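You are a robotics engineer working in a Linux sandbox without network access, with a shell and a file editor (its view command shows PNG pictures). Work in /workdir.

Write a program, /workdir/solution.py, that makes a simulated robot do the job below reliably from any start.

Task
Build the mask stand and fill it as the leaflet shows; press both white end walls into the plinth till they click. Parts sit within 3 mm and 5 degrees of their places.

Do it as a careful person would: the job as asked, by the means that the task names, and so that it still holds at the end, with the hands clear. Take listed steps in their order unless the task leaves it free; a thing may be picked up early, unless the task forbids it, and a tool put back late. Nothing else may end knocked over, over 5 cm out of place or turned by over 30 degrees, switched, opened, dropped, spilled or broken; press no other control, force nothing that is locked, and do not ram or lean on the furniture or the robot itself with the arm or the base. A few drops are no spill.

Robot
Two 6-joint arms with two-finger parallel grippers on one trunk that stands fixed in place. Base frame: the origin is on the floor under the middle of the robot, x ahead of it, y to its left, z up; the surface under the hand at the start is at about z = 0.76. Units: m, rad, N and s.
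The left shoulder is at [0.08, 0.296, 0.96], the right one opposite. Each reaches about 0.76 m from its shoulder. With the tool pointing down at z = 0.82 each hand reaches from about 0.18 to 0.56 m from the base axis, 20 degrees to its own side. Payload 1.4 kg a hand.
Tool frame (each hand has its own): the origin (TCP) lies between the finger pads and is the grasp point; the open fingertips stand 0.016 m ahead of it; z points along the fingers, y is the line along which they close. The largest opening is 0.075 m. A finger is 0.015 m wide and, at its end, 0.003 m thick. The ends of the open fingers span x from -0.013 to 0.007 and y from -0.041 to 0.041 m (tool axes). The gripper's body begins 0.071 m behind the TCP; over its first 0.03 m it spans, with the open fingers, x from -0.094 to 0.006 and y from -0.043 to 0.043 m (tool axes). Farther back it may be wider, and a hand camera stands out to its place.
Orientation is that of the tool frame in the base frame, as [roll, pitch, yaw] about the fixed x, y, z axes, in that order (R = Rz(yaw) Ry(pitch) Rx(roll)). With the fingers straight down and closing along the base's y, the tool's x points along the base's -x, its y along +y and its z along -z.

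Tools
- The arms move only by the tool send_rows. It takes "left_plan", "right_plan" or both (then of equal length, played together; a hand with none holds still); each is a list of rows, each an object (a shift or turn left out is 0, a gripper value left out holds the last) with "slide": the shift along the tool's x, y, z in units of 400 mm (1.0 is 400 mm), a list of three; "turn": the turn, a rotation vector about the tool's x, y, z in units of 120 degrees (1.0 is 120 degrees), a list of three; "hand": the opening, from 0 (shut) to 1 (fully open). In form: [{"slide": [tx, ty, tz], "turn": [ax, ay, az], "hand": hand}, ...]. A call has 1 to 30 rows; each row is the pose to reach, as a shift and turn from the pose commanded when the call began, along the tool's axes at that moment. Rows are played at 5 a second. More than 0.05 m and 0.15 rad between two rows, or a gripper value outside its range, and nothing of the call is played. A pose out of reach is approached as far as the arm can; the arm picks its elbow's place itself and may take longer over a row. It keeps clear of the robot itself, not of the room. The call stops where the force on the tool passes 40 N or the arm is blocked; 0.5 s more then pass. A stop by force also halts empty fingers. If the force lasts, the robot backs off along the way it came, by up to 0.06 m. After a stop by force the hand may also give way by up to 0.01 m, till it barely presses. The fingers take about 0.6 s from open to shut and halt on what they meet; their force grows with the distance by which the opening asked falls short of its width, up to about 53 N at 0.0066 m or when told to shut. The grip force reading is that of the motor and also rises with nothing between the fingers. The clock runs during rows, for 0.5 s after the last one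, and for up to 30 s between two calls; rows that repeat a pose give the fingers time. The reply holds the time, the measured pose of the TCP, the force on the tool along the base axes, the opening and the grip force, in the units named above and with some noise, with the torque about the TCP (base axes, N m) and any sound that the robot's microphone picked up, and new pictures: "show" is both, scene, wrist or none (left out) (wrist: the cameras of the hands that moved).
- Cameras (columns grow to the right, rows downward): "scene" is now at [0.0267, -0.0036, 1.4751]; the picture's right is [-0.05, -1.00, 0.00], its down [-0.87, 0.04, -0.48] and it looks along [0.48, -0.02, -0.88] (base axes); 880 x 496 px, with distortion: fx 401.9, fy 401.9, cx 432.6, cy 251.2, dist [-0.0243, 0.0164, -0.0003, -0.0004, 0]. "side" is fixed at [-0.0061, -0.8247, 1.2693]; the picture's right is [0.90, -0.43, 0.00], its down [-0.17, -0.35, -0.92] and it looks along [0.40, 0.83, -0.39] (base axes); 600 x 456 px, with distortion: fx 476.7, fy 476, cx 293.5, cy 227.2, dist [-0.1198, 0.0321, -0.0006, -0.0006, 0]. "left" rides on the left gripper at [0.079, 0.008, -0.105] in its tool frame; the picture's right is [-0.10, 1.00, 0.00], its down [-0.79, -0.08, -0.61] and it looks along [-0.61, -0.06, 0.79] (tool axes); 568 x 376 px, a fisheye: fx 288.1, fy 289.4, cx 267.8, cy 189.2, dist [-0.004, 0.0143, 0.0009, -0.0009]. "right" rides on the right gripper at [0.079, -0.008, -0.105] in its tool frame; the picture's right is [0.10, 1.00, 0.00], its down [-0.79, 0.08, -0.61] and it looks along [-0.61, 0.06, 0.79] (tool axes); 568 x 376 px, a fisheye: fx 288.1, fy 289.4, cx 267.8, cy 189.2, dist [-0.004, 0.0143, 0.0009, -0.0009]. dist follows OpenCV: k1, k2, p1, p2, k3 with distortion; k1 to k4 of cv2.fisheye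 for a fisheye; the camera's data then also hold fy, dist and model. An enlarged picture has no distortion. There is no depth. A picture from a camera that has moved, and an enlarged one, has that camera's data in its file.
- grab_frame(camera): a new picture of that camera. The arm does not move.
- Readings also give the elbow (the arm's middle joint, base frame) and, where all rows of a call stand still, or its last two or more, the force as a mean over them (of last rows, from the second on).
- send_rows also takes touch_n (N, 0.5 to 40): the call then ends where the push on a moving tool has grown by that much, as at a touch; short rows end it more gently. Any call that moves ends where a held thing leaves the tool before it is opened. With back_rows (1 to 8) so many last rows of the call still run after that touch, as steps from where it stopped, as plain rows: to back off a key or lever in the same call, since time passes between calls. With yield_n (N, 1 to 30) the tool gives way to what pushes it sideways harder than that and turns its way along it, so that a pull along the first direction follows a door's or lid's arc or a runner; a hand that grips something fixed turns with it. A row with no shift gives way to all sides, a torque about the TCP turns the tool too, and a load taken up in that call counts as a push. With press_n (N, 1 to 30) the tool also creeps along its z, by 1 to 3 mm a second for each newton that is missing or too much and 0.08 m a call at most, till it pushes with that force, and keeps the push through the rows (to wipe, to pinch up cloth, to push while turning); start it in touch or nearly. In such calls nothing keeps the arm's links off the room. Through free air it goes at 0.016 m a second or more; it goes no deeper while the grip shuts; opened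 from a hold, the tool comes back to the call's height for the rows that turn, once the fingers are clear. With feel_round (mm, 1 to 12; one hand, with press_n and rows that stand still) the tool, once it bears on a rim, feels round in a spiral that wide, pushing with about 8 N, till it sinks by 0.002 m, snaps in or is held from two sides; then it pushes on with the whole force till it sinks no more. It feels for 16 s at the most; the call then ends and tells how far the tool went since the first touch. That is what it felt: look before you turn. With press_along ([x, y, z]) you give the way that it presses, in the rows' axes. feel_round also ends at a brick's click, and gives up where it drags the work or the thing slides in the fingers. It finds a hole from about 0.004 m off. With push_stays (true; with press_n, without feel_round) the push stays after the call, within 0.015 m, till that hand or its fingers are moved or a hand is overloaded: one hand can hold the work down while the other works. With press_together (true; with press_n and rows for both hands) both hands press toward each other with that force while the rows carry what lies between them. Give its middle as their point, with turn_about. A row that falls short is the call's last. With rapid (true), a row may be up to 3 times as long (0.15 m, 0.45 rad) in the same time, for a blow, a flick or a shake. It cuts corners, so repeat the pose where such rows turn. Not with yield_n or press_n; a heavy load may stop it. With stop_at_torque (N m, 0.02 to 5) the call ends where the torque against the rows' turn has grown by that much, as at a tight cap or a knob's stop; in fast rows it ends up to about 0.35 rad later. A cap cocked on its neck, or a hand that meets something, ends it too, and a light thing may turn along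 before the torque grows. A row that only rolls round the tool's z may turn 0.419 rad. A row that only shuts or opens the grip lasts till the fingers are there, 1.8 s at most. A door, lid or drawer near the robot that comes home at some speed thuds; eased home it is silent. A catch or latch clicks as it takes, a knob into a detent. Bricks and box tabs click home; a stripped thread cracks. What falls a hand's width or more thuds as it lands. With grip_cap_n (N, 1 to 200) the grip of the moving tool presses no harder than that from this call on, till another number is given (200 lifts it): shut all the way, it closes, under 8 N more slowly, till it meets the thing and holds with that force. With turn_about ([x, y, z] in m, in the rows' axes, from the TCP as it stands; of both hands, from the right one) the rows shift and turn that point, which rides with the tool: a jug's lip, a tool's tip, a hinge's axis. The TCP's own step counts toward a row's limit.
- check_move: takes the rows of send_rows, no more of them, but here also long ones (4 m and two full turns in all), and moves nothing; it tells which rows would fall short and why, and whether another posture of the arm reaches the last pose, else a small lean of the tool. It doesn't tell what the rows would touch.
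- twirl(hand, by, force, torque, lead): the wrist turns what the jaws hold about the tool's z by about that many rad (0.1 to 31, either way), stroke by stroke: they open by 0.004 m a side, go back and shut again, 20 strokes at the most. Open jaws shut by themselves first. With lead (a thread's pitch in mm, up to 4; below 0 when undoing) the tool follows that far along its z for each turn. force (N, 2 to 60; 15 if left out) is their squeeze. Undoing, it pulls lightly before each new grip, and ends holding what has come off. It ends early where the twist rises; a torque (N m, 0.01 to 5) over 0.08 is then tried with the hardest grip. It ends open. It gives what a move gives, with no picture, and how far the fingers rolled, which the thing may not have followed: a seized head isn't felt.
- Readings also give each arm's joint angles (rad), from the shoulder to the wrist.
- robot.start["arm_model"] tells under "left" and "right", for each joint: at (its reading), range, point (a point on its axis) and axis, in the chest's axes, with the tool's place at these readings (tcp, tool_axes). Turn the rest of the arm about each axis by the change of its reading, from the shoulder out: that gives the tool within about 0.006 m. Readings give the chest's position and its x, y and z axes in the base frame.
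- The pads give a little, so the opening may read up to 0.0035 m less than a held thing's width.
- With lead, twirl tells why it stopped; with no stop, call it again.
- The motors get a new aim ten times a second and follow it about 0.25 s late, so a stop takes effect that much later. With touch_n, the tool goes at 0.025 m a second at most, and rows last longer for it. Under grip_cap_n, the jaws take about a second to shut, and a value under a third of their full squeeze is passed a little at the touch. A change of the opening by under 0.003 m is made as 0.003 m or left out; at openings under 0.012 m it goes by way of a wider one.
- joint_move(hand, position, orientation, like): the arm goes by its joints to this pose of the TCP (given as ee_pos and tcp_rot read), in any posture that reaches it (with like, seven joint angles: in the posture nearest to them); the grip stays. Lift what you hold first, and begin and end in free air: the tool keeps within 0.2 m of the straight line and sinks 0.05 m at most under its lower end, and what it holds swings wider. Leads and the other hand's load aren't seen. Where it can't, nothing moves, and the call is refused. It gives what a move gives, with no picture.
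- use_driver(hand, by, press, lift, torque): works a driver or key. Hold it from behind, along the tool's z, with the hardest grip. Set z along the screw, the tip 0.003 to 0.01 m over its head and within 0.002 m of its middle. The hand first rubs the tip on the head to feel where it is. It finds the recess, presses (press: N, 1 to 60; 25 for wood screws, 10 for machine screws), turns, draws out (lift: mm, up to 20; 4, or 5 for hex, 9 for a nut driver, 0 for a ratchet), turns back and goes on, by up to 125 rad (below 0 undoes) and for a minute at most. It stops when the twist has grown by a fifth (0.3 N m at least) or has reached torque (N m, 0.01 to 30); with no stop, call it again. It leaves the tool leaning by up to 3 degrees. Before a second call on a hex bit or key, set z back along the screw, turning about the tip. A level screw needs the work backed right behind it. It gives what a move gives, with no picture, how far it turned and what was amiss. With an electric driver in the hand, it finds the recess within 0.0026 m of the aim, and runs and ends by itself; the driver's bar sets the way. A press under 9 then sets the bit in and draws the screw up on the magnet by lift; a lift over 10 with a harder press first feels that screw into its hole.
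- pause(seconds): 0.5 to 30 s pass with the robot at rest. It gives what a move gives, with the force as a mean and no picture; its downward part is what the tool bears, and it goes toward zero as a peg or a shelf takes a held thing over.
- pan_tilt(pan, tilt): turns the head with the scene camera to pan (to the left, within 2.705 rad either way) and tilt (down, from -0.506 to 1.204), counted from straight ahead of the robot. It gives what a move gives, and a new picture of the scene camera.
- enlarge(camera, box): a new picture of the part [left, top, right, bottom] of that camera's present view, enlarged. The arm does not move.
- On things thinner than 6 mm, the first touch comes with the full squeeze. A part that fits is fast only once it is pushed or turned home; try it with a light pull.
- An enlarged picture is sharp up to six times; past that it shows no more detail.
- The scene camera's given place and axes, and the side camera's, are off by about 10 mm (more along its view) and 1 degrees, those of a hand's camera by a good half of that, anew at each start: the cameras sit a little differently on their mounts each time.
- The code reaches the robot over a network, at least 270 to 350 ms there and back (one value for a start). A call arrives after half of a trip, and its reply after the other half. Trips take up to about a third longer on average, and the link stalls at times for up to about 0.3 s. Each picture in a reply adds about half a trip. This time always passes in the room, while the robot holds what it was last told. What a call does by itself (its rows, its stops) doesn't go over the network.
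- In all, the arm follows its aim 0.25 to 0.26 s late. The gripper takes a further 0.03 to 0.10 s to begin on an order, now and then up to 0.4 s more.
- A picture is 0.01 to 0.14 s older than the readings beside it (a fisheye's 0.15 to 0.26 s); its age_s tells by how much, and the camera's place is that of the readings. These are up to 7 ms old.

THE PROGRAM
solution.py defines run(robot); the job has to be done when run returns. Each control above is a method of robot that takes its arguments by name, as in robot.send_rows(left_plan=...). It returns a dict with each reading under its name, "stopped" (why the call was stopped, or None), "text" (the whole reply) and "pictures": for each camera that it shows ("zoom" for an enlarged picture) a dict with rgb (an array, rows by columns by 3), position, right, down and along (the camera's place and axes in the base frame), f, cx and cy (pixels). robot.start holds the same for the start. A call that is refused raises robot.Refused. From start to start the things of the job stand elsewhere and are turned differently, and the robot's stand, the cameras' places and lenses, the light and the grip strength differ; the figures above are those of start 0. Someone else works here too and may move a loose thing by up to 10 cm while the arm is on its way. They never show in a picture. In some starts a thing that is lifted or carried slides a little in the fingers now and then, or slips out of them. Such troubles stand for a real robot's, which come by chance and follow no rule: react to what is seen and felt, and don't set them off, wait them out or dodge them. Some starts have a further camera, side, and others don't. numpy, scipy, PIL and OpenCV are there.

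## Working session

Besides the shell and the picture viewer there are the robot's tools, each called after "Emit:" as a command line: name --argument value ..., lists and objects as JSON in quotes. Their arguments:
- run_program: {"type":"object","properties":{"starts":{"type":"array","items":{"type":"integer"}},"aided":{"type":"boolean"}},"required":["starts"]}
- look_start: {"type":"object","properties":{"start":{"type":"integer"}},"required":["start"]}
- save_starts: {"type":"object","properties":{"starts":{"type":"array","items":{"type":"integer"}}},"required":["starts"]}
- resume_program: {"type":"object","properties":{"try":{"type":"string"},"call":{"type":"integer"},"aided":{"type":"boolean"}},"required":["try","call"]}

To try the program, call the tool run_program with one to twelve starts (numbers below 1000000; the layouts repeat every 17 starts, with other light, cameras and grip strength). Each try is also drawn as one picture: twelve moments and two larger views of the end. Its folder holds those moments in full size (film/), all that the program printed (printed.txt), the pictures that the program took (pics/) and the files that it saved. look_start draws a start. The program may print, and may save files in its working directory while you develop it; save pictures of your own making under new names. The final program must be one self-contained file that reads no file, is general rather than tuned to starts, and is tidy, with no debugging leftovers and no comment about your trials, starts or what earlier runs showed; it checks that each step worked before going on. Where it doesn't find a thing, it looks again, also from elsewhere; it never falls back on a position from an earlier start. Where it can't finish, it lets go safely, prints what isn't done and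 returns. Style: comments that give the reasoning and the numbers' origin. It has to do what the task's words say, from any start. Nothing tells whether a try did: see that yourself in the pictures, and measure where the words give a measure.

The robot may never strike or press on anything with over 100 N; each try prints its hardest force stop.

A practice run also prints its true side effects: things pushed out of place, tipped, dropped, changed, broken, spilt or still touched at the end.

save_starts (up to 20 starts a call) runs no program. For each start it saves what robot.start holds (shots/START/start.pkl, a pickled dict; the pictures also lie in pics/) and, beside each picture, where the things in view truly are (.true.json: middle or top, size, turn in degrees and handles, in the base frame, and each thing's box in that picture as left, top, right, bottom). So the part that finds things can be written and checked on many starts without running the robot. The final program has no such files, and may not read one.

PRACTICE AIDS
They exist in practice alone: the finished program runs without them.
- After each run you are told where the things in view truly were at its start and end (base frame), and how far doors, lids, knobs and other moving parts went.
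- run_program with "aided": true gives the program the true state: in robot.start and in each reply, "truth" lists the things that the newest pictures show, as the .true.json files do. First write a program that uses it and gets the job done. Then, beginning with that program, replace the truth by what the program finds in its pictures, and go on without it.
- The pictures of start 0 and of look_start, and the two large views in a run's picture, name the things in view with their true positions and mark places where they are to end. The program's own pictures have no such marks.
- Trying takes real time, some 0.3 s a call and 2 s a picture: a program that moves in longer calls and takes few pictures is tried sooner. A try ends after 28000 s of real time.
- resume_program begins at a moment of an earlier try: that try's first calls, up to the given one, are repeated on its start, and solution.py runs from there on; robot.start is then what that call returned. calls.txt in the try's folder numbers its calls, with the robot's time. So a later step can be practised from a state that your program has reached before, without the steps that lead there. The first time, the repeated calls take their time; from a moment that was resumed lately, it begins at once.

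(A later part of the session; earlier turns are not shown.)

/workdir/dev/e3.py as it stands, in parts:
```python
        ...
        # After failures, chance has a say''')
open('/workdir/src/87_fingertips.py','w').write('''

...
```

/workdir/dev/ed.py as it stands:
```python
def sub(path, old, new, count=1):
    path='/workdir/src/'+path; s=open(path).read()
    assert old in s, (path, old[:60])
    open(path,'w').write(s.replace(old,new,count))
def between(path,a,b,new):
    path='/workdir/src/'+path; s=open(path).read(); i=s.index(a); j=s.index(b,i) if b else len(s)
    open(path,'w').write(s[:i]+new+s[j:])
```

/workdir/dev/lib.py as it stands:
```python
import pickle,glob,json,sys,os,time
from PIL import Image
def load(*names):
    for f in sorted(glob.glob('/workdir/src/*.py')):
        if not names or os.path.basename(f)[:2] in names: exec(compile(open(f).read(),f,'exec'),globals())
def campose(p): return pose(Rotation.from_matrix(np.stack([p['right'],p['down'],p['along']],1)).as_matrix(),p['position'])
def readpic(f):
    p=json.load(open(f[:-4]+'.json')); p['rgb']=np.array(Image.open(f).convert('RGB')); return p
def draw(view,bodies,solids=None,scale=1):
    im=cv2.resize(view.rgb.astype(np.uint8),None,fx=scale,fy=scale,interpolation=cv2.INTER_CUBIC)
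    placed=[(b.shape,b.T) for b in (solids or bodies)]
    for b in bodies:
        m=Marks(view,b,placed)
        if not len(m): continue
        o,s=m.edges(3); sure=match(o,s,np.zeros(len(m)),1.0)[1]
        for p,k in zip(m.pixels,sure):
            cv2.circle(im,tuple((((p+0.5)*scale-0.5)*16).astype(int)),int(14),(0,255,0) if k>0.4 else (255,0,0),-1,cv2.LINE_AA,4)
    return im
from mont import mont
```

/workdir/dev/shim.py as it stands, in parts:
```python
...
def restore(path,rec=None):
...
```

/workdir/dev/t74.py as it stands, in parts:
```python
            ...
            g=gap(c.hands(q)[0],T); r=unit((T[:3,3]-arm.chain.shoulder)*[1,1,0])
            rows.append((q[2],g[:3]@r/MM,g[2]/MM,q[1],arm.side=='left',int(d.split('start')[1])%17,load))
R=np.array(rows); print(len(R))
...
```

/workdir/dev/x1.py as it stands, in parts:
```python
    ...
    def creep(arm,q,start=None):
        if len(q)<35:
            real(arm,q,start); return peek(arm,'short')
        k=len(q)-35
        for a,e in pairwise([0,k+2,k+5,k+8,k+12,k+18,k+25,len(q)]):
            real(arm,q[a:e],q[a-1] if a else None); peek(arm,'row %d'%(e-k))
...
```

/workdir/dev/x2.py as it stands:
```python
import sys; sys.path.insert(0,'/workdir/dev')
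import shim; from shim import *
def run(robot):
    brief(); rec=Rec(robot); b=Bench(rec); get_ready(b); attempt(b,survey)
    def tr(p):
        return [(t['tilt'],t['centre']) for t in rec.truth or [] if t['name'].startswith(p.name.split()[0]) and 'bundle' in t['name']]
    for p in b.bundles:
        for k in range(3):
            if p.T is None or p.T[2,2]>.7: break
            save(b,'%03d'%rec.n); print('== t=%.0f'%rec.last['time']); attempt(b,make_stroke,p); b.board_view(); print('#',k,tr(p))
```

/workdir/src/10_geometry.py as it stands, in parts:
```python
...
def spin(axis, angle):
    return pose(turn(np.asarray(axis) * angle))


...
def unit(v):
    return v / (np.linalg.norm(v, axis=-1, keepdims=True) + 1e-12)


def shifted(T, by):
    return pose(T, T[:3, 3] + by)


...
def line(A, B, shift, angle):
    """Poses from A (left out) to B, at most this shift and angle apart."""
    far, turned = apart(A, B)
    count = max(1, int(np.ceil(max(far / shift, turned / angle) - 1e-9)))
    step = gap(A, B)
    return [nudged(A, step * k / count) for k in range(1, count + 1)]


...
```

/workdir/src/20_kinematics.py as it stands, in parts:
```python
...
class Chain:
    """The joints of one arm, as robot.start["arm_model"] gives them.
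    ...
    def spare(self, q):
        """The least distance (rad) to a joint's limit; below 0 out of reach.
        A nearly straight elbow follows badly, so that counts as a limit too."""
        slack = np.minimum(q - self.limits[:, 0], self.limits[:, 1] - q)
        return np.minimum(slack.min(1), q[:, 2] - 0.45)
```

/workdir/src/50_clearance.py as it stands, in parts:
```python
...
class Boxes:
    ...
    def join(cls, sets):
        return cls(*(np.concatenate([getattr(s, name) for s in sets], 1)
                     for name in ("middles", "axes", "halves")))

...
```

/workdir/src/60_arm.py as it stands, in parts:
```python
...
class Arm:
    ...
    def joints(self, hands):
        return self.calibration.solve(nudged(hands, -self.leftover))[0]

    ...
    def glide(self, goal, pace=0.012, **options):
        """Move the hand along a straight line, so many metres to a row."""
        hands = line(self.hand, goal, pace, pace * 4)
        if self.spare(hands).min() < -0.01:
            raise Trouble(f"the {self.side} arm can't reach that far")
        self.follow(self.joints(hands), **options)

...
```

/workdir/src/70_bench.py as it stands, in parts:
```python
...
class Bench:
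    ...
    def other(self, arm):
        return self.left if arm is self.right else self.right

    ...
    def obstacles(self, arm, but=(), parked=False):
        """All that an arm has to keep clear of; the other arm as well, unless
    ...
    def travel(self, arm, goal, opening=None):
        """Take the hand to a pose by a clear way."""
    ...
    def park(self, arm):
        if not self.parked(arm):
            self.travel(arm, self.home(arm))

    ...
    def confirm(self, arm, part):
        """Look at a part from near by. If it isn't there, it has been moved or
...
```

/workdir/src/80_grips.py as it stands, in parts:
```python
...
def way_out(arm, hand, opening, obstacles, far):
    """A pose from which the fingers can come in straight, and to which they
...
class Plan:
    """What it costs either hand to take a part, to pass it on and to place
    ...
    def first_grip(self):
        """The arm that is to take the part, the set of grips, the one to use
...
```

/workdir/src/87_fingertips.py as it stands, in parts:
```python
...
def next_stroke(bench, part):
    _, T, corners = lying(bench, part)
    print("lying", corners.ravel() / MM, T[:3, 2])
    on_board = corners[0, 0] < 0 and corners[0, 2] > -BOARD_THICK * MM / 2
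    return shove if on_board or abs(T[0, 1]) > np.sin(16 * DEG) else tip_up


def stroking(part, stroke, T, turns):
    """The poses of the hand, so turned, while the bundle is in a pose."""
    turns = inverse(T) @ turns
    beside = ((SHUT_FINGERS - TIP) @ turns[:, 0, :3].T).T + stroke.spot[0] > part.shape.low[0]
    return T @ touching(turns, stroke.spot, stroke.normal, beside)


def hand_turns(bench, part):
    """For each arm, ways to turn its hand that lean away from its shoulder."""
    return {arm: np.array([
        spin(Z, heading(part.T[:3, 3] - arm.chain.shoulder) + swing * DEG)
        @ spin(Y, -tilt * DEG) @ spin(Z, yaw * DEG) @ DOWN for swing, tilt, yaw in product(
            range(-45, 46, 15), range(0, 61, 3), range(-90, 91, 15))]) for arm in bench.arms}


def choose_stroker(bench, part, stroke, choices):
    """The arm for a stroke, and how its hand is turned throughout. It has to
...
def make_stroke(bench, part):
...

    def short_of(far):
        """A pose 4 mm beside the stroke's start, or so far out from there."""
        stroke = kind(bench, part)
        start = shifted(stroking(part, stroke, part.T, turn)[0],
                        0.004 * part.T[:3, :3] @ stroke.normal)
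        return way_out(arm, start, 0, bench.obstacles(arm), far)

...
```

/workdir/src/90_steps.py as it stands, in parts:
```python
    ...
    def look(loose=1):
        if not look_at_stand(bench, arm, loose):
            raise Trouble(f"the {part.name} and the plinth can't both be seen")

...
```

```bash
cd /workdir/dev; cat >> t74.py <<'E'
print(b.left.chain.limits.T)
E
sed -i "s/int(d.split('start')\[1\])%17,load))/int(d.split('start')[1])%17,load,q[3],int(d.split('start')[1]),np.linalg.norm((T[:3,3]-arm.chain.shoulder)[:2]),T[2,3],g[3:]@np.cross(Z,r)\/DEG))/" t74.py; cat >> t74.py <<'E'
m=R[:,0]<.62
for st in sorted(set(R[m,8])):
    for side in (0,1):
        k=m&(R[:,8]==st)&(R[:,4]==side)
        if k.any(): print(int(st),'L%d'%(st%17),'RL'[side],k.sum(),'q2 %.2f radial %.1f z %.1f pitch %.1f q1 %.2f q3 %.2f r %.3f z %.3f'%tuple(np.median(R[k][:,[0,1,2,11,3,7,9,10]],0)))
E
python3 t74.py | tail -45
```

```text
0.6 0.65 R 12 radial [-2.87 -1.58 -0.55] z [-2.24 -1.4  -0.18] q1 [1.02 1.32] [2, 8, 9, 12, 16]
0.6 0.65 L 81 radial [-6.54 -1.7   2.54] z [-3.88 -0.33  1.7 ] q1 [1.2  1.38] [0, 3, 4, 6, 10, 11, 12, 15, 16]
0.65 0.7 R 13 radial [-2.36 -1.52 -0.4 ] z [-2.46 -1.57  0.15] q1 [0.89 1.25] [2, 6, 8, 12, 15, 16]
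0.65 0.7 L 91 radial [-7.37 -0.84  2.04] z [-2.44 -0.49  1.65] q1 [0.9  1.35] [0, 3, 4, 5, 6, 8, 9, 10, 11, 12, 15, 16]
0.7 0.75 R 24 radial [-1.65 -0.75  0.47] z [-2.41 -0.98  0.42] q1 [0.85 1.25] [2, 3, 4, 6, 8, 11, 13, 15, 16]
0.7 0.75 L 85 radial [-2.95  0.35  5.83] z [-2.59 -0.6   1.07] q1 [0.83 1.31] [0, 2, 3, 4, 5, 6, 8, 9, 11, 12, 13, 15, 16]
0.75 0.8 R 18 radial [-1.31 -0.81  0.09] z [-1.65 -0.82  0.94] q1 [0.84 1.21] 
0.75 0.8 L 49 radial [-3.97 -0.3   8.34] z [-2.67 -0.47  1.48] q1 [0.81 1.29] 
0.8 0.9 R 43 radial [-1.98 -0.39  0.5 ] z [-2.18 -0.87 -0.06] q1 [0.72 1.14] 
0.8 0.9 L 88 radial [-1.82  0.06  5.12] z [-1.84 -0.68  0.53] q1 [0.74 1.16] 
0.9 1.0 R 53 radial [-0.9  -0.16  0.37] z [-1.51 -0.63  0.35] q1 [0.74 0.96] 
0.9 1.0 L 117 radial [-1.73 -0.04  1.34] z [-1.39 -0.12  0.77] q1 [0.64 1.07] 
1.0 1.2 R 152 radial [-0.77 -0.11  0.39] z [-0.98 -0.23  0.85] q1 [0.61 0.92] 
1.0 1.2 L 282 radial [-1.08  0.01  1.19] z [-1.33 -0.    0.95] q1 [0.57 0.9 ] 
[[-2.58 -1.54  0.03 -1.54  0.03 -2.06]
 [ 3.02  2.06  3.05  1.54  3.11  2.06]]
142 L6 R 2 q2 0.57 radial -0.7 z -1.6 pitch 0.5 q1 1.25 q3 1.30 r 0.509 z 0.832
142 L6 L 1 q2 0.50 radial -5.3 z -1.6 pitch -0.2 q1 1.05 q3 1.47 r 0.509 z 0.914
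144 L8 R 2 q2 0.60 radial 3.6 z -2.3 pitch 0.3 q1 1.24 q3 0.52 r 0.635 z 0.865
144 L8 L 1 q2 0.55 radial -2.5 z -0.1 pitch 0.0 q1 0.92 q3 1.18 r 0.534 z 0.978
145 L9 L 3 q2 0.59 radial -3.4 z -0.6 pitch -0.2 q1 0.94 q3 1.36 r 0.505 z 0.955
147 L11 L 5 q2 0.57 radial -2.3 z -1.1 pitch -0.2 q1 0.97 q3 1.41 r 0.517 z 0.960
152 L16 R 5 q2 0.59 radial -1.5 z -0.3 pitch 0.5 q1 1.07 q3 1.27 r 0.513 z 0.901
155 L2 L 2 q2 0.58 radial 0.4 z -1.7 pitch -0.4 q1 1.08 q3 1.30 r 0.517 z 0.895
157 L4 L 1 q2 0.58 radial 0.8 z 2.0 pitch -0.0 q1 0.93 q3 1.30 r 0.514 z 1.001
163 L10 L 3 q2 0.57 radial -8.8 z -2.5 pitch 0.1 q1 1.16 q3 1.09 r 0.550 z 0.886
164 L11 L 4 q2 0.55 radial -2.1 z -1.8 pitch 0.0 q1 1.19 q3 1.16 r 0.549 z 0.867
169 L16 R 1 q2 0.53 radial -11.2 z -0.8 pitch -1.6 q1 1.27 q3 1.41 r 0.493 z 0.810
169 L16 L 1 q2 0.58 radial -1.2 z -2.1 pitch -0.0 q1 1.03 q3 1.24 r 0.542 z 0.927
173 L3 L 3 q2 0.59 radial 0.3 z -1.1 pitch 0.2 q1 1.05 q3 1.46 r 0.498 z 0.892
175 L5 L 3 q2 0.58 radial -1.2 z -1.9 pitch -0.2 q1 1.28 q3 0.85 r 0.610 z 0.808
178 L8 L 1 q2 0.60 radial -0.6 z -0.6 pitch 0.2 q1 0.91 q3 1.16 r 0.532 z 0.973
181 L11 L 3 q2 0.55 radial 0.6 z -1.9 pitch 0.3 q1 0.94 q3 1.31 r 0.518 z 0.965
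182 L12 R 10 q2 0.57 radial -3.5 z -2.1 pitch -0.1 q1 1.34 q3 0.50 r 0.667 z 0.804
182 L12 L 42 q2 0.58 radial -2.2 z 0.7 pitch -0.3 q1 1.32 q3 0.68 r 0.644 z 0.805
185 L15 L 1 q2 0.58 radial -7.8 z -1.7 pitch -1.1 q1 1.31 q3 0.45 r 0.673 z 0.827
186 L16 R 1 q2 0.62 radial -2.2 z -0.2 pitch 0.3 q1 1.16 q3 1.41 r 0.498 z 0.844
186 L16 L 7 q2 0.55 radial -0.1 z -2.2 pitch 0.0 q1 1.24 q3 1.04 r 0.554 z 0.812
202 L15 L 30 q2 0.60 radial -3.6 z -1.5 pitch -0.0 q1 1.38 q3 0.22 r 0.720 z 0.806
1715 L15 L 2 q2 0.55 radial -6.1 z -0.5 pitch -0.0 q1 1.30 q3 0.47 r 0.688 z 0.838
1732 L15 L 1 q2 0.59 radial 1.4 z -2.2 pitch 0.2 q1 1.28 q3 0.42 r 0.684 z 0.837
1749 L15 L 3 q2 0.49 radial -7.9 z 10.0 pitch 0.7 q1 1.38 q3 0.35 r 0.686 z 0.829
1766 L15 L 4 q2 0.52 radial -6.9 z 2.0 pitch -1.0 q1 1.42 q3 0.21 r 0.706 z 0.807
1783 L15 L 2 q2 0.56 radial 6.3 z -8.0 pitch -0.3 q1 1.31 q3 0.25 r 0.702 z 0.838
1800 L15 L 2 q2 0.51 radial -3.2 z -7.4 pitch -0.5 q1 1.40 q3 0.26 r 0.715 z 0.812
```

```bash
cd /workdir; cat dev/smoke.py; sed -n 1,68p src/80_grips.py; sed -n 101,252p src/80_grips.py
```

```text
"""Drive steps against a perfect-servo fake robot with canned pictures, to catch exceptions."""
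from shim import *
import tempfile; os.chdir(tempfile.mkdtemp())
run='/workdir/runs/053_start151'
pics=sorted(glob.glob(run+'/pics/*zoom.png'))
scene=readpic([f for f in pics if Image.open(f).size[0]==880][3]); hand=readpic([f for f in pics if Image.open(f).size[0]!=880][8])
class Fake:
    Refused=ZeroDivisionError; start=pickle.load(open('/workdir/shots/0/start.pkl','rb'))
    def reply(s):
        r=dict(s.start); r['text']=''; r['stopped']=None
        for a in b.arms:
            T=a.chain.forward(a.chain.solve(s.T[a.side])[0]-s.sag[a.side])[0]
            r[a.side+'_ee_pos']=T[:3,3]; r[a.side+'_tcp_rot']=Rotation.from_matrix(T[:3,:3]).as_euler('xyz'); r[a.side+'_gripper_width']=s.w[a.side]
        return r
    def send_rows(s,**k):
        for side in('left','right'):
            if side+'_plan' in k:
                row=k[side+'_plan'][-1]; s.T[side]=s.T[side]@pose(turn(np.array(row['turn'])*120*DEG),np.array(row['slide'])*.4)
                if 'hand' in row: s.w[side]=max(row['hand']*.075,getattr(b,side).width)
        return s.reply()
    def pause(s,**k): return s.reply()
    def joint_move(s,**k): return s.reply()
    def enlarge(s,camera,box): r=s.reply(); r['pictures']={'zoom':scene if camera=='scene' else hand}; return r
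def load(cp):
    global b
    f=Fake(); b=restore(cp,Rec(f)); f.T={a.side:a.order for a in b.arms}; f.w={a.side:a.opening for a in b.arms}; f.sag={a.side:a.sag.copy() for a in b.arms}
    return b
if __name__=='__main__':
    Fit.shows=lambda *a:True; Bench.confirm=lambda s,a,p:s.look(a,[p],p.corners); Bench.locate_hand=lambda *a:True; lib.survey=lambda b:None; lib.identify=lambda *a:None
    real=Bench.look
    def look(s,arm,*a,**k):
        keep=[(t,t.T) for t in s.things]; g=arm.grip; left=arm.leftover; learn=arm.calibration.learn; arm.calibration.learn=lambda *a:None
        f=real(s,arm,*a,**k); set_poses(*zip(*keep)); arm.grip=g; arm.leftover=left; return f
    Bench.look=look
    b=load(run+'/cp_014.pkl')
    print(attempt(b,make_stroke,b.bundles[0]))
    b=load(run+'/cp_014.pkl')
    for p in (b.walls[0],b.panels[0],b.bundles[1]):
        print(attempt(b,install,p,0))


# ------------------------------------------------------------------- grips

REACH_MARGIN = 0.09  # rad; the sag and the tremor need about half of it
WALL_TILT = 11 * DEG  # a wall goes into its slot leaning towards the robot
# A finger seen from the side, in millimetres along the tool's x and z.
FINGER_SIDE = np.vstack([np.linspace(a, b, 20) for a, b in pairwise(
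    [(7, 0, -12), (7, 0, 16), (-4, 0, 16), (-13, 0, 7), (-20, 0, -12)])]) * MM

# Ways to hold a part: the hand's poses in the part's frame and what each of
# them costs, the part's width between the fingers, and the most play that
# these can have on either side.
Grips = namedtuple("Grips", "holds costs width play")


def face_grips(shape, edges, depths, pitch, slants):
    """Grips on a part's two faces over some of its edges (0 is the top, 180
    the foot), so many millimetres deep and apart. The hand may slant within
    the part's plane."""
    holds, costs = [], []
    for edge in edges:
        frame = at(*shape.middle) @ spin(X, edge * DEG)
        _, long, high = abs(frame[:3, :3]) @ shape.size / 2 / MM
        end = (round(long) - 15) // pitch * pitch
        for y, depth, slant, side in product(range(-end, end + 1, pitch), depths,
                                             slants, (-90, 90)):
            if depth < 2 * high - 20:
                holds.append(frame @ at(0, y * MM, (high - depth) * MM)
                             @ spin(X, slant * DEG) @ spin(Z, side * DEG) @ DOWN)
                costs.append((slant / 45) ** 2 + (y / 60) ** 2 + ((depth - 18) / 25) ** 2)
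    holds, costs = np.array(holds), np.array(costs)
    hand = Boxes.riding(holds, np.vstack([HAND_BODY, HAND_CAMERA]))
    clear = hand.clearance(Boxes.riding(at(), shape.bounds), 0.01) > 5 * MM
    return Grips(holds[clear], costs[clear], shape.size[0], 0.012)


def flat_grips(part):
    """Pinches on the edges of a part that lies flat, with the fingertips 1 mm
    above its underside: across its height, or with one finger in a notch."""
    shape, thick = part.shape, part.shape.size[0]
    down = -np.sign(part.T[2, 0]) * X
    # Each pinch: its spots (y, z in mm), its axis, width and play, and the way
    # along z to the floor of its notch, which the finger stops 2 mm short of.
    pinches = [([(y, shape.middle[2] / MM) for y in range(-75, 76, 15)],
                Z, shape.size[2], 0.008, 0)]
    if shape is RAIL:
        pinches.append(([(-111.8, 9), (111.8, 9)], Y, 12.4 * MM, 5 * MM, 1))
    if shape is WALL:
        pinches.append(([(-31.3, 122), (31.3, 122)], Y, 49.4 * MM, 4 * MM, -1))
    for spots, axis, width, play, inward in pinches:
        holds, costs = [], []
        for (y, z), side, slant in product(spots, (-1, 1), range(-60, 61, 2)):
            R = np.c_[np.cross(side * axis, down), side * axis, down] @ turn(Y * slant * DEG)
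            finger = FINGER_SIDE @ R.T
            depths = finger @ down
            touching = finger[depths > depths.max() - thick]
            aside = (inward * (touching[:, 2] * inward).max() * Z if inward
                     else touching[:, 1].mean() * Y)
            holds.append(pose(R, np.array([0, y, z]) * MM - aside
                              + down * (thick / 2 - MM - depths.max())))
            # A thin part swings in the fingers unless it is held near its middle.
            costs.append((slant / 45) ** 2 + abs(y) * MM / (5 * thick))
        if width < Arm.WIDEST:
            yield Grips(np.array(holds), np.array(costs), width,
                        min(play, (Arm.WIDEST - width) / 2))


                             obstacles, -1, 0.04).sum() for end in ends]
        if min(costs) < np.inf:
            break
    return ends[np.argmin(costs)]


def leaning(holds, degrees):
    """The same grips with the hand leaning across the part's plane."""
    closings = spin(Y, degrees * DEG) @ holds
    closings[..., :3, 3] = holds[..., :3, 3]
    return closings


def tipped(part, degrees):
    """The pose of a standing part once it is tipped onto an edge of its foot."""
    return part.T @ turned_about(np.sign(degrees) * part.shape.high[0] * X, Y, degrees * DEG)


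class Plan:
    """What it costs either hand to take a part, to pass it on and to place
    it. Where one hand takes it well and the other places it well, or where
    it has to be taken by its edges, it goes from hand to hand."""

    HANDOVER = 2.0  # about what a grip at a slant of 60 degrees costs

    def __init__(self, bench, part, failures=0):
        self.bench, self.part, self.failures = bench, part, failures
        self.obstacles = {arm: bench.obstacles(arm, [part], parked=True) for arm in bench.arms}
        # Where the hand doesn't fit between the walls, a panel may be let go a
        # little early: it is deep in its grooves by then, and slides home.
        self.places = list(product([part.place] + [part.place @ HALF_TURN] * part.either_way,
                                   (0, 0.015, 0.03) if part in bench.panels else (0,)))
        self.fine = face_grips(part.shape, [0], (-1, 4, 12, 22, 35), 15, range(-70, 71, 10))
        self.coarse = face_grips(part.shape, [0], (12, 22, 35), 30, range(-60, 61, 20))
        self.between = face_grips(part.shape, (0, 90, 180, 270), [22], 30, range(-40, 41, 20))

    def summed(self, arm, stops, **limits):
        """Half the awkwardness of each grip over some stops of the hand."""
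        costs = np.zeros(len(stops[0][0]))
        for hands, opening in stops:
            can = np.isfinite(costs)
            if can.any():
                costs[can] += awkwardness(arm, hands[can], opening,
                                          self.obstacles[arm], **limits) / 2
        return costs

    def placing(self, arm, holds, **limits):
        """The cost of each grip for each way that the part may be placed."""
        part = self.part
        midway = (at(z=part.entry) @ spin(Y, -WALL_TILT) if part in self.bench.walls
                  else at(z=part.entry / 2))
        return np.array([drop / 0.025 + self.summed(arm, [
            (self.bench.plinth.T @ stop @ place @ holds, part.shape.size[0] + 0.006)
            for stop in (at(z=drop), midway, at(z=part.entry + 0.02))], **limits)
            for place, drop in self.places])

    def taking(self, arm, grips, lean=0, lift=0.0):
        hands = at(z=lift) @ self.part.T @ leaning(grips.holds, lean)
        # Inside the stand the fingers have little room to open.
        play = min(grips.play, 0.004 if self.bench.on_plinth(self.part) else 0.008)
        lifted = at(z=lift + 0.025) @ tipped(self.part, lean) @ grips.holds
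        costs = self.summed(arm, [(hands, grips.width + 2 * play), (lifted, grips.width)],
                            least_gap=-MM if lift else 1.5 * MM)
        if lean:
            # The more the hand leans, the deeper the far finger has to get hold.
            room = self.part.shape.high[1:] - abs(grips.holds[:, 1:3, 3])
            costs[(room < np.array([25, 0.85 * abs(lean)]) * MM).any(1)] = np.inf
        # After failures, chance has a say, so that the same grip isn't tried for ever.
        return costs + (lean / 15) ** 2 + self.bench.rng.random(len(hands)) * self.failures / 2

    @cached_property
    def finishing(self):
        return {arm: self.fine.costs + self.placing(arm, self.fine.holds).min(0)
                for arm in self.bench.arms}

    def passing(self, hold, width, options):
        """The cost of going on by each of the other hand's options (grips and
        their costs), next to a hand that holds the part so."""
        holds, costs = options
        there = Boxes.riding(hold, hand_boxes(width + 0.016))
        room = np.minimum(*(Boxes.riding(holds @ at(z=-back), hand_boxes(
            self.fine.width + 0.024)).clearance(there) for back in (0, 0.05)))
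        return self.HANDOVER + costs + np.where(room > 0.015, 0.01 / room.clip(0.015), np.inf)

    @cached_property
    def options(self):
        """For each arm, grips in which it may be handed the part, and the cost
        from there on: first those to hand it back from, then those to place it."""
        last, options = {}, {}
        for arm, costs in self.finishing.items():
            best = np.argsort(costs)[:120]
            last[arm] = self.fine.holds[best], costs[best]
        for arm, (holds, costs) in last.items():
            back = [self.passing(hold, self.fine.width, last[self.bench.other(arm)]).min()
                    for hold in self.between.holds] + self.between.costs / 2
            options[arm] = np.vstack([self.between.holds, holds]), np.r_[back, costs]
        return options

    def first_grip(self):
        """The arm that is to take the part, the set of grips, the one to use
        and the lean of the hand as it comes. A bundle is free to rock, so a
        hand that has to lean to reach it can tip it into line."""
        part, bench = self.part, self.bench
        stands = part.T[2, 2] > 0.7
        leans = (0, -12, 12, -24, 24, -36, 36) if part in bench.bundles else (0,)
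        least, choice = np.inf, None
        for arm, lean in product(bench.arms if stands else [], leans[:3]):
            costs = self.finishing[arm] + self.taking(arm, self.fine, lean)
            if costs.min() < least:
                least, choice = costs.min(), (arm, self.fine, self.fine.holds[costs.argmin()], lean)
        for grips, arm, lean in product([self.coarse] if stands else flat_grips(part),
                                        bench.arms if least > self.HANDOVER + 1 else [], leans):
            # The floor has to be touched, so clearance is judged a bit above.
            costs = self.taking(arm, grips, lean, 0 if stands else 0.006)
            costs += grips.costs * (0.2 if stands else 0.5)
            for k in np.argsort(costs):
                if costs[k] + self.HANDOVER + 1 >= least:
                    break
                cost = costs[k] + self.passing(grips.holds[k], grips.width,
                                               self.options[bench.other(arm)]).min()
                if cost < least:
                    least, choice = cost, (arm, grips, grips.holds[k], lean)
        print("plan", part.name, "%.1f" % least)
        if not choice:
            raise Trouble(f"no hand can take the {part.name} to its place")
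        return choice

    def meeting(self, giver):
        """The other hand's grip, and a pose of the part in the free space over
        the board at which both arms have reach to spare and keep apart; or None."""
        bench, part, taker = self.bench, self.part, self.bench.other(giver)
        holds = self.options[taker][0]
        costs = self.passing(giver.grip, giver.width, self.options[taker])
        poses = np.tile(np.eye(4), (30000, 1, 1))
        poses[:, :3, :3] = Rotation.random(len(poses), random_state=bench.rng).as_matrix()
        poses[:, :3, 3] = bench.rng.uniform((0.3, -0.15, 0.98), (0.5, 0.15, 1.1), (len(poses), 3))
        poses = poses @ at(*-part.shape.middle)
        for k in np.argsort(costs)[:min(12, np.isfinite(costs).sum())]:
            hands = [(arm, poses @ grip @ at(z=-back)) for back in (0, 0.065)
                     for arm, grip in ((giver, giver.grip), (taker, holds[k]))]
            spare = np.min([arm.spare(T) for arm, T in hands], 0)
            # Hands that point down keep the board in their cameras' view.
            ease = np.where(spare > 0.2, 0.3 / spare.clip(0.2), np.inf) + sum(
                T[:, 2, 2] for _, T in hands[:2])
            for n in np.argsort(ease)[:min(400, np.isfinite(ease).sum())]:
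                boxes = [arm.boxes(T[n], 0.05) for arm, T in hands]
                boxes.append(Boxes.riding(poses[n], part.shape.bounds))
                if (Boxes.join(boxes).clearance(self.obstacles[giver])[0] > 0.03
                        and taker.gap_to([T[n] for _, T in hands[1::2]],
                                         giver, hands[0][1][n], 0.05) > 0.012):
                    return holds[k], poses[n]
        return None
```

```bash
cd /workdir/dev; cat > t75.py <<'E'
"""plan costs with another elbow limit"""
from shim import *
import glob,io,contextlib,sys
lim=[0.45]
def spare(s,q):
    slack=np.minimum(q-s.limits[:,0],s.limits[:,1]-q); return np.minimum(slack.min(1),q[:,2]-lim[0])
Chain.spare=spare
ds=sorted(glob.glob('/workdir/runs/05[345]*'),key=lambda d:int(d.split('start')[1])%17)[int(sys.argv[1])::2]
for d in ds:
    cps=sorted(glob.glob(d+'/cp_*.pkl')); n=int(d.split('start')[1])
    if not cps: continue
    b=restore(cps[0]); out=[]
    for p in b.bundles+[b.rail]:
        if p.T is None: continue
        res=[]
        for lim[0] in (.45,.55):
            f=io.StringIO()
            with contextlib.redirect_stdout(f):
                try:
                    if p in b.bundles and p.T[2,2]<.7:
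                        k=next_stroke(b,p); choose_stroker(b,p,k(b,p),hand_turns(b,p))
                    else: Plan(b,p).first_grip()
                except Trouble: pass
            l=f.getvalue().strip().split('\n')[-1].split()
            res.append(l[-1] if l[0]=='plan' else k.__name__+' '+l[2]+'/'+l[-1])
        out.append(p.name[:6]+' '+'>'.join(res))
    print(n,'L%d'%(n%17),' | '.join(out),flush=True)
E
(timeout 570 python3 t75.py 0 > /tmp/a0 2>&1 &) ; timeout 570 python3 t75.py 1 > /tmp/a1 2>&1; sleep 5; sort -k2.2n /tmp/a0 /tmp/a1
```

```text
138 L2 yellow 2.7>2.7 | blue b 1.9>2.2
139 L3 yellow 1.1>1.1 | blue b 1.4>1.4 | header 6.8>7.2
140 L4 yellow 1.8>1.8 | blue b 4.8>5.0 | header 1.5>1.6
141 L5 yellow 1.0>1.0 | blue b shove 0.9/3>shove 0.9/3 | header 1.1>1.1
142 L6 yellow 1.9>1.9 | blue b 6.3>6.3 | header 2.0>2.1
144 L8 yellow 1.6>1.7 | blue b 3.4>3.5 | header 5.2>5.3
145 L9 yellow 1.8>2.0 | blue b 5.2>5.3 | header 1.4>1.4
147 L11 yellow 3.5>4.1 | blue b 10.4>10.9 | header 6.0>6.2
148 L12 yellow tip_up 2.3/26>tip_up 2.5/26 | blue b 1.3>1.3 | header 4.7>4.8
149 L13 yellow 0.9>0.9 | blue b tip_up 1.0/11>tip_up 1.0/11 | header 1.4>1.4
151 L15 yellow tip_up 5.9/31>tip_up 6.2/33 | blue b 8.8>8.8 | header 7.3>7.4
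152 L16 yellow 0.9>0.9 | blue b shove 1.0/0>shove 1.0/0 | header 4.3>4.3
155 L2 yellow 2.7>2.7 | blue b 1.9>2.1
157 L4 yellow 1.8>1.8 | blue b 7.5>7.6 | header 2.1>2.1
158 L5 yellow 1.0>1.0 | blue b shove 0.9/2>shove 0.9/2 | header 1.1>1.1
159 L6 yellow 1.9>1.9 | blue b 6.3>7.1 | header 1.9>2.1
160 L7 yellow 0.9>0.9 | blue b 1.2>1.2
163 L10 yellow 1.2>1.2 | blue b 2.4>2.5 | header 1.7>1.7
164 L11 yellow 3.2>3.9 | blue b 10.3>10.6 | header 5.9>6.1
165 L12 yellow tip_up 7.8/31>tip_up 8.1/31 | blue b 1.3>1.3 | header 4.7>4.7
168 L15 yellow inf>inf | blue b 8.7>8.7 | header 7.2>7.3
169 L16 yellow 0.9>0.9 | blue b shove 1.0/0>shove 1.0/0 | header 4.3>4.4
170 L0 yellow 0.9>0.9 | blue b tip_up 1.8/22>tip_up 2.0/22 | header 1.1>1.1
172 L2 yellow 2.7>2.7 | blue b 2.2>2.2
173 L3 yellow 1.3>1.4 | blue b 1.6>1.7 | header 6.9>7.0
175 L5 yellow 1.0>1.0 | blue b shove 0.9/2>shove 0.9/2 | header 1.2>1.2
177 L7 yellow 0.9>0.9 | blue b 1.2>1.2
178 L8 yellow 1.6>1.7 | blue b 3.4>3.5 | header 5.2>5.3
181 L11 yellow 3.9>4.5 | blue b 10.4>11.0 | header 6.0>6.2
182 L12 yellow tip_up 2.3/26>tip_up 2.6/26 | blue b 1.3>1.3 | header 4.8>4.8
183 L13 yellow 0.9>0.9 | blue b tip_up 1.0/9>tip_up 1.0/11 | header 1.4>1.4
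184 L14 yellow 0.9>0.9 | blue b 1.2>1.2 | header 1.1>1.1
185 L15 yellow tip_up 3.8/30>tip_up 4.5/33 | blue b 8.7>8.7 | header 7.2>7.4
186 L16 yellow 0.9>0.9 | blue b shove 1.0/0>shove 1.0/0 | header 4.3>4.3
202 L15 yellow tip_up 4.2/33>tip_up 4.4/33 | blue b 8.8>8.8 | header 7.2>7.4
```

```bash
cd /workdir/dev; python3 - <<'E'
from ed import *
sub('20_kinematics.py','''        A nearly straight elbow follows badly, so that counts as a limit too."""''','''        Once the elbow is straighter than 0.55 rad, the hand gets no farther out
        although the readings do; so that counts as a limit too."""''')
sub('20_kinematics.py','q[:, 2] - 0.45)','q[:, 2] - 0.55)')
between('87_fingertips.py','    def short_of(far):','    stroke = kind(bench, part)\n    hands = np.vstack','''    def over_start(height):
        """The hand's pose so high over a spot 4 mm beside the stroke's start."""
        stroke = kind(bench, part)
        return shifted(stroking(part, stroke, part.T, turn)[0],
                       0.004 * part.T[:3, :3] @ stroke.normal + height * Z)

    bench.park(bench.other(arm))
    bench.travel(arm, way_out(arm, over_start(0.015), 0, bench.obstacles(arm), 0.035), 0)
    bench.confirm(arm, part)
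    if next_stroke(bench, part) is not kind:
        return
    # The tremor that settles the hand must not shake the leaflet, or a bundle
    # that leans on it sinks. So the hand settles 15 mm up and creeps from there.
    for allowed in (1.5, 2, 3):
        # The looks may show that the arm has less reach than its readings tell.
        hinge = unit(np.cross(part.T[:3, 3] - arm.chain.shoulder, Z))
        turn = choose_stroker(bench, part, kind(bench, part), {arm: np.array(
            [spin(hinge, lean * DEG) @ turn[0] for lean in range(0, 10, 2)])})[1]
        arm.glide(over_start(0.015), 0.005)
        bench.look(arm, [part], part.corners)
        print("start", gap(over_start(0.015), arm.hand)[:3] / MM, part.T[:3, 2])
        if np.linalg.norm(gap(over_start(0.015), arm.hand)[:2]) < allowed * MM:
            break
    # Friction may hold a stretched arm several millimetres too high.
    height = 0
    for _ in range(3):
        arm.creep(arm.joints(line(arm.hand, over_start(height), 0.002, 0.01)))
        above = gap(over_start(0), arm.hand)[2]
        print("start0", gap(over_start(0), arm.hand)[:3] / MM, arm.q[2])
        if above < 2 * MM:
            break
        height -= min(above, 5 * MM)
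''')
E
cd /workdir; cp dev/x2.py solution.py; cd dev; python3 smoke.py 2>&1 | tail -5; sed -n 140,160p ../src/90_steps.py
```

```text
stage 0 0.0 [ 0.09  0.12 -1.23  0.1   0.12 -1.2 ]
seat blue bundle 124 0.01 [-0.12 -0.01 -0.01  0.02 -0.   -0.49]
seat blue bundle 278 0.05 [ 1.83 -2.22 -0.12 -0.19  0.04 -0.52]
trouble the blue bundle does not sit in its place
the blue bundle does not sit in its place
    return False


def bring(bench, arm, way, touching=False):
    """Move the held part through poses that are given in the plinth's frame.
    The catch of a wall springs at a nudge of 1 N, so walls are touched softly."""
    hands = [arm.hand]
    for T in way:
        hands += line(hands[-1], bench.plinth.T @ T @ arm.grip, 0.002, 0.01)
    # On these short ways the elbow may be a little straighter than elsewhere.
    if arm.spare(hands).min() < -0.12:
        raise Trouble(f"the {arm.side} arm can't reach that far")
    if touching and arm.load not in bench.walls:
        arm.creep(arm.joints(hands[1:]))
    else:
        arm.follow(arm.joints(hands[1:]), tremor=1.5, free=not touching)


def line_up(bench, arm, T):
    """Hover with the part's foot as near to a pose as friction allows: each
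    settling lands within about a millimetre, so try a few."""
```

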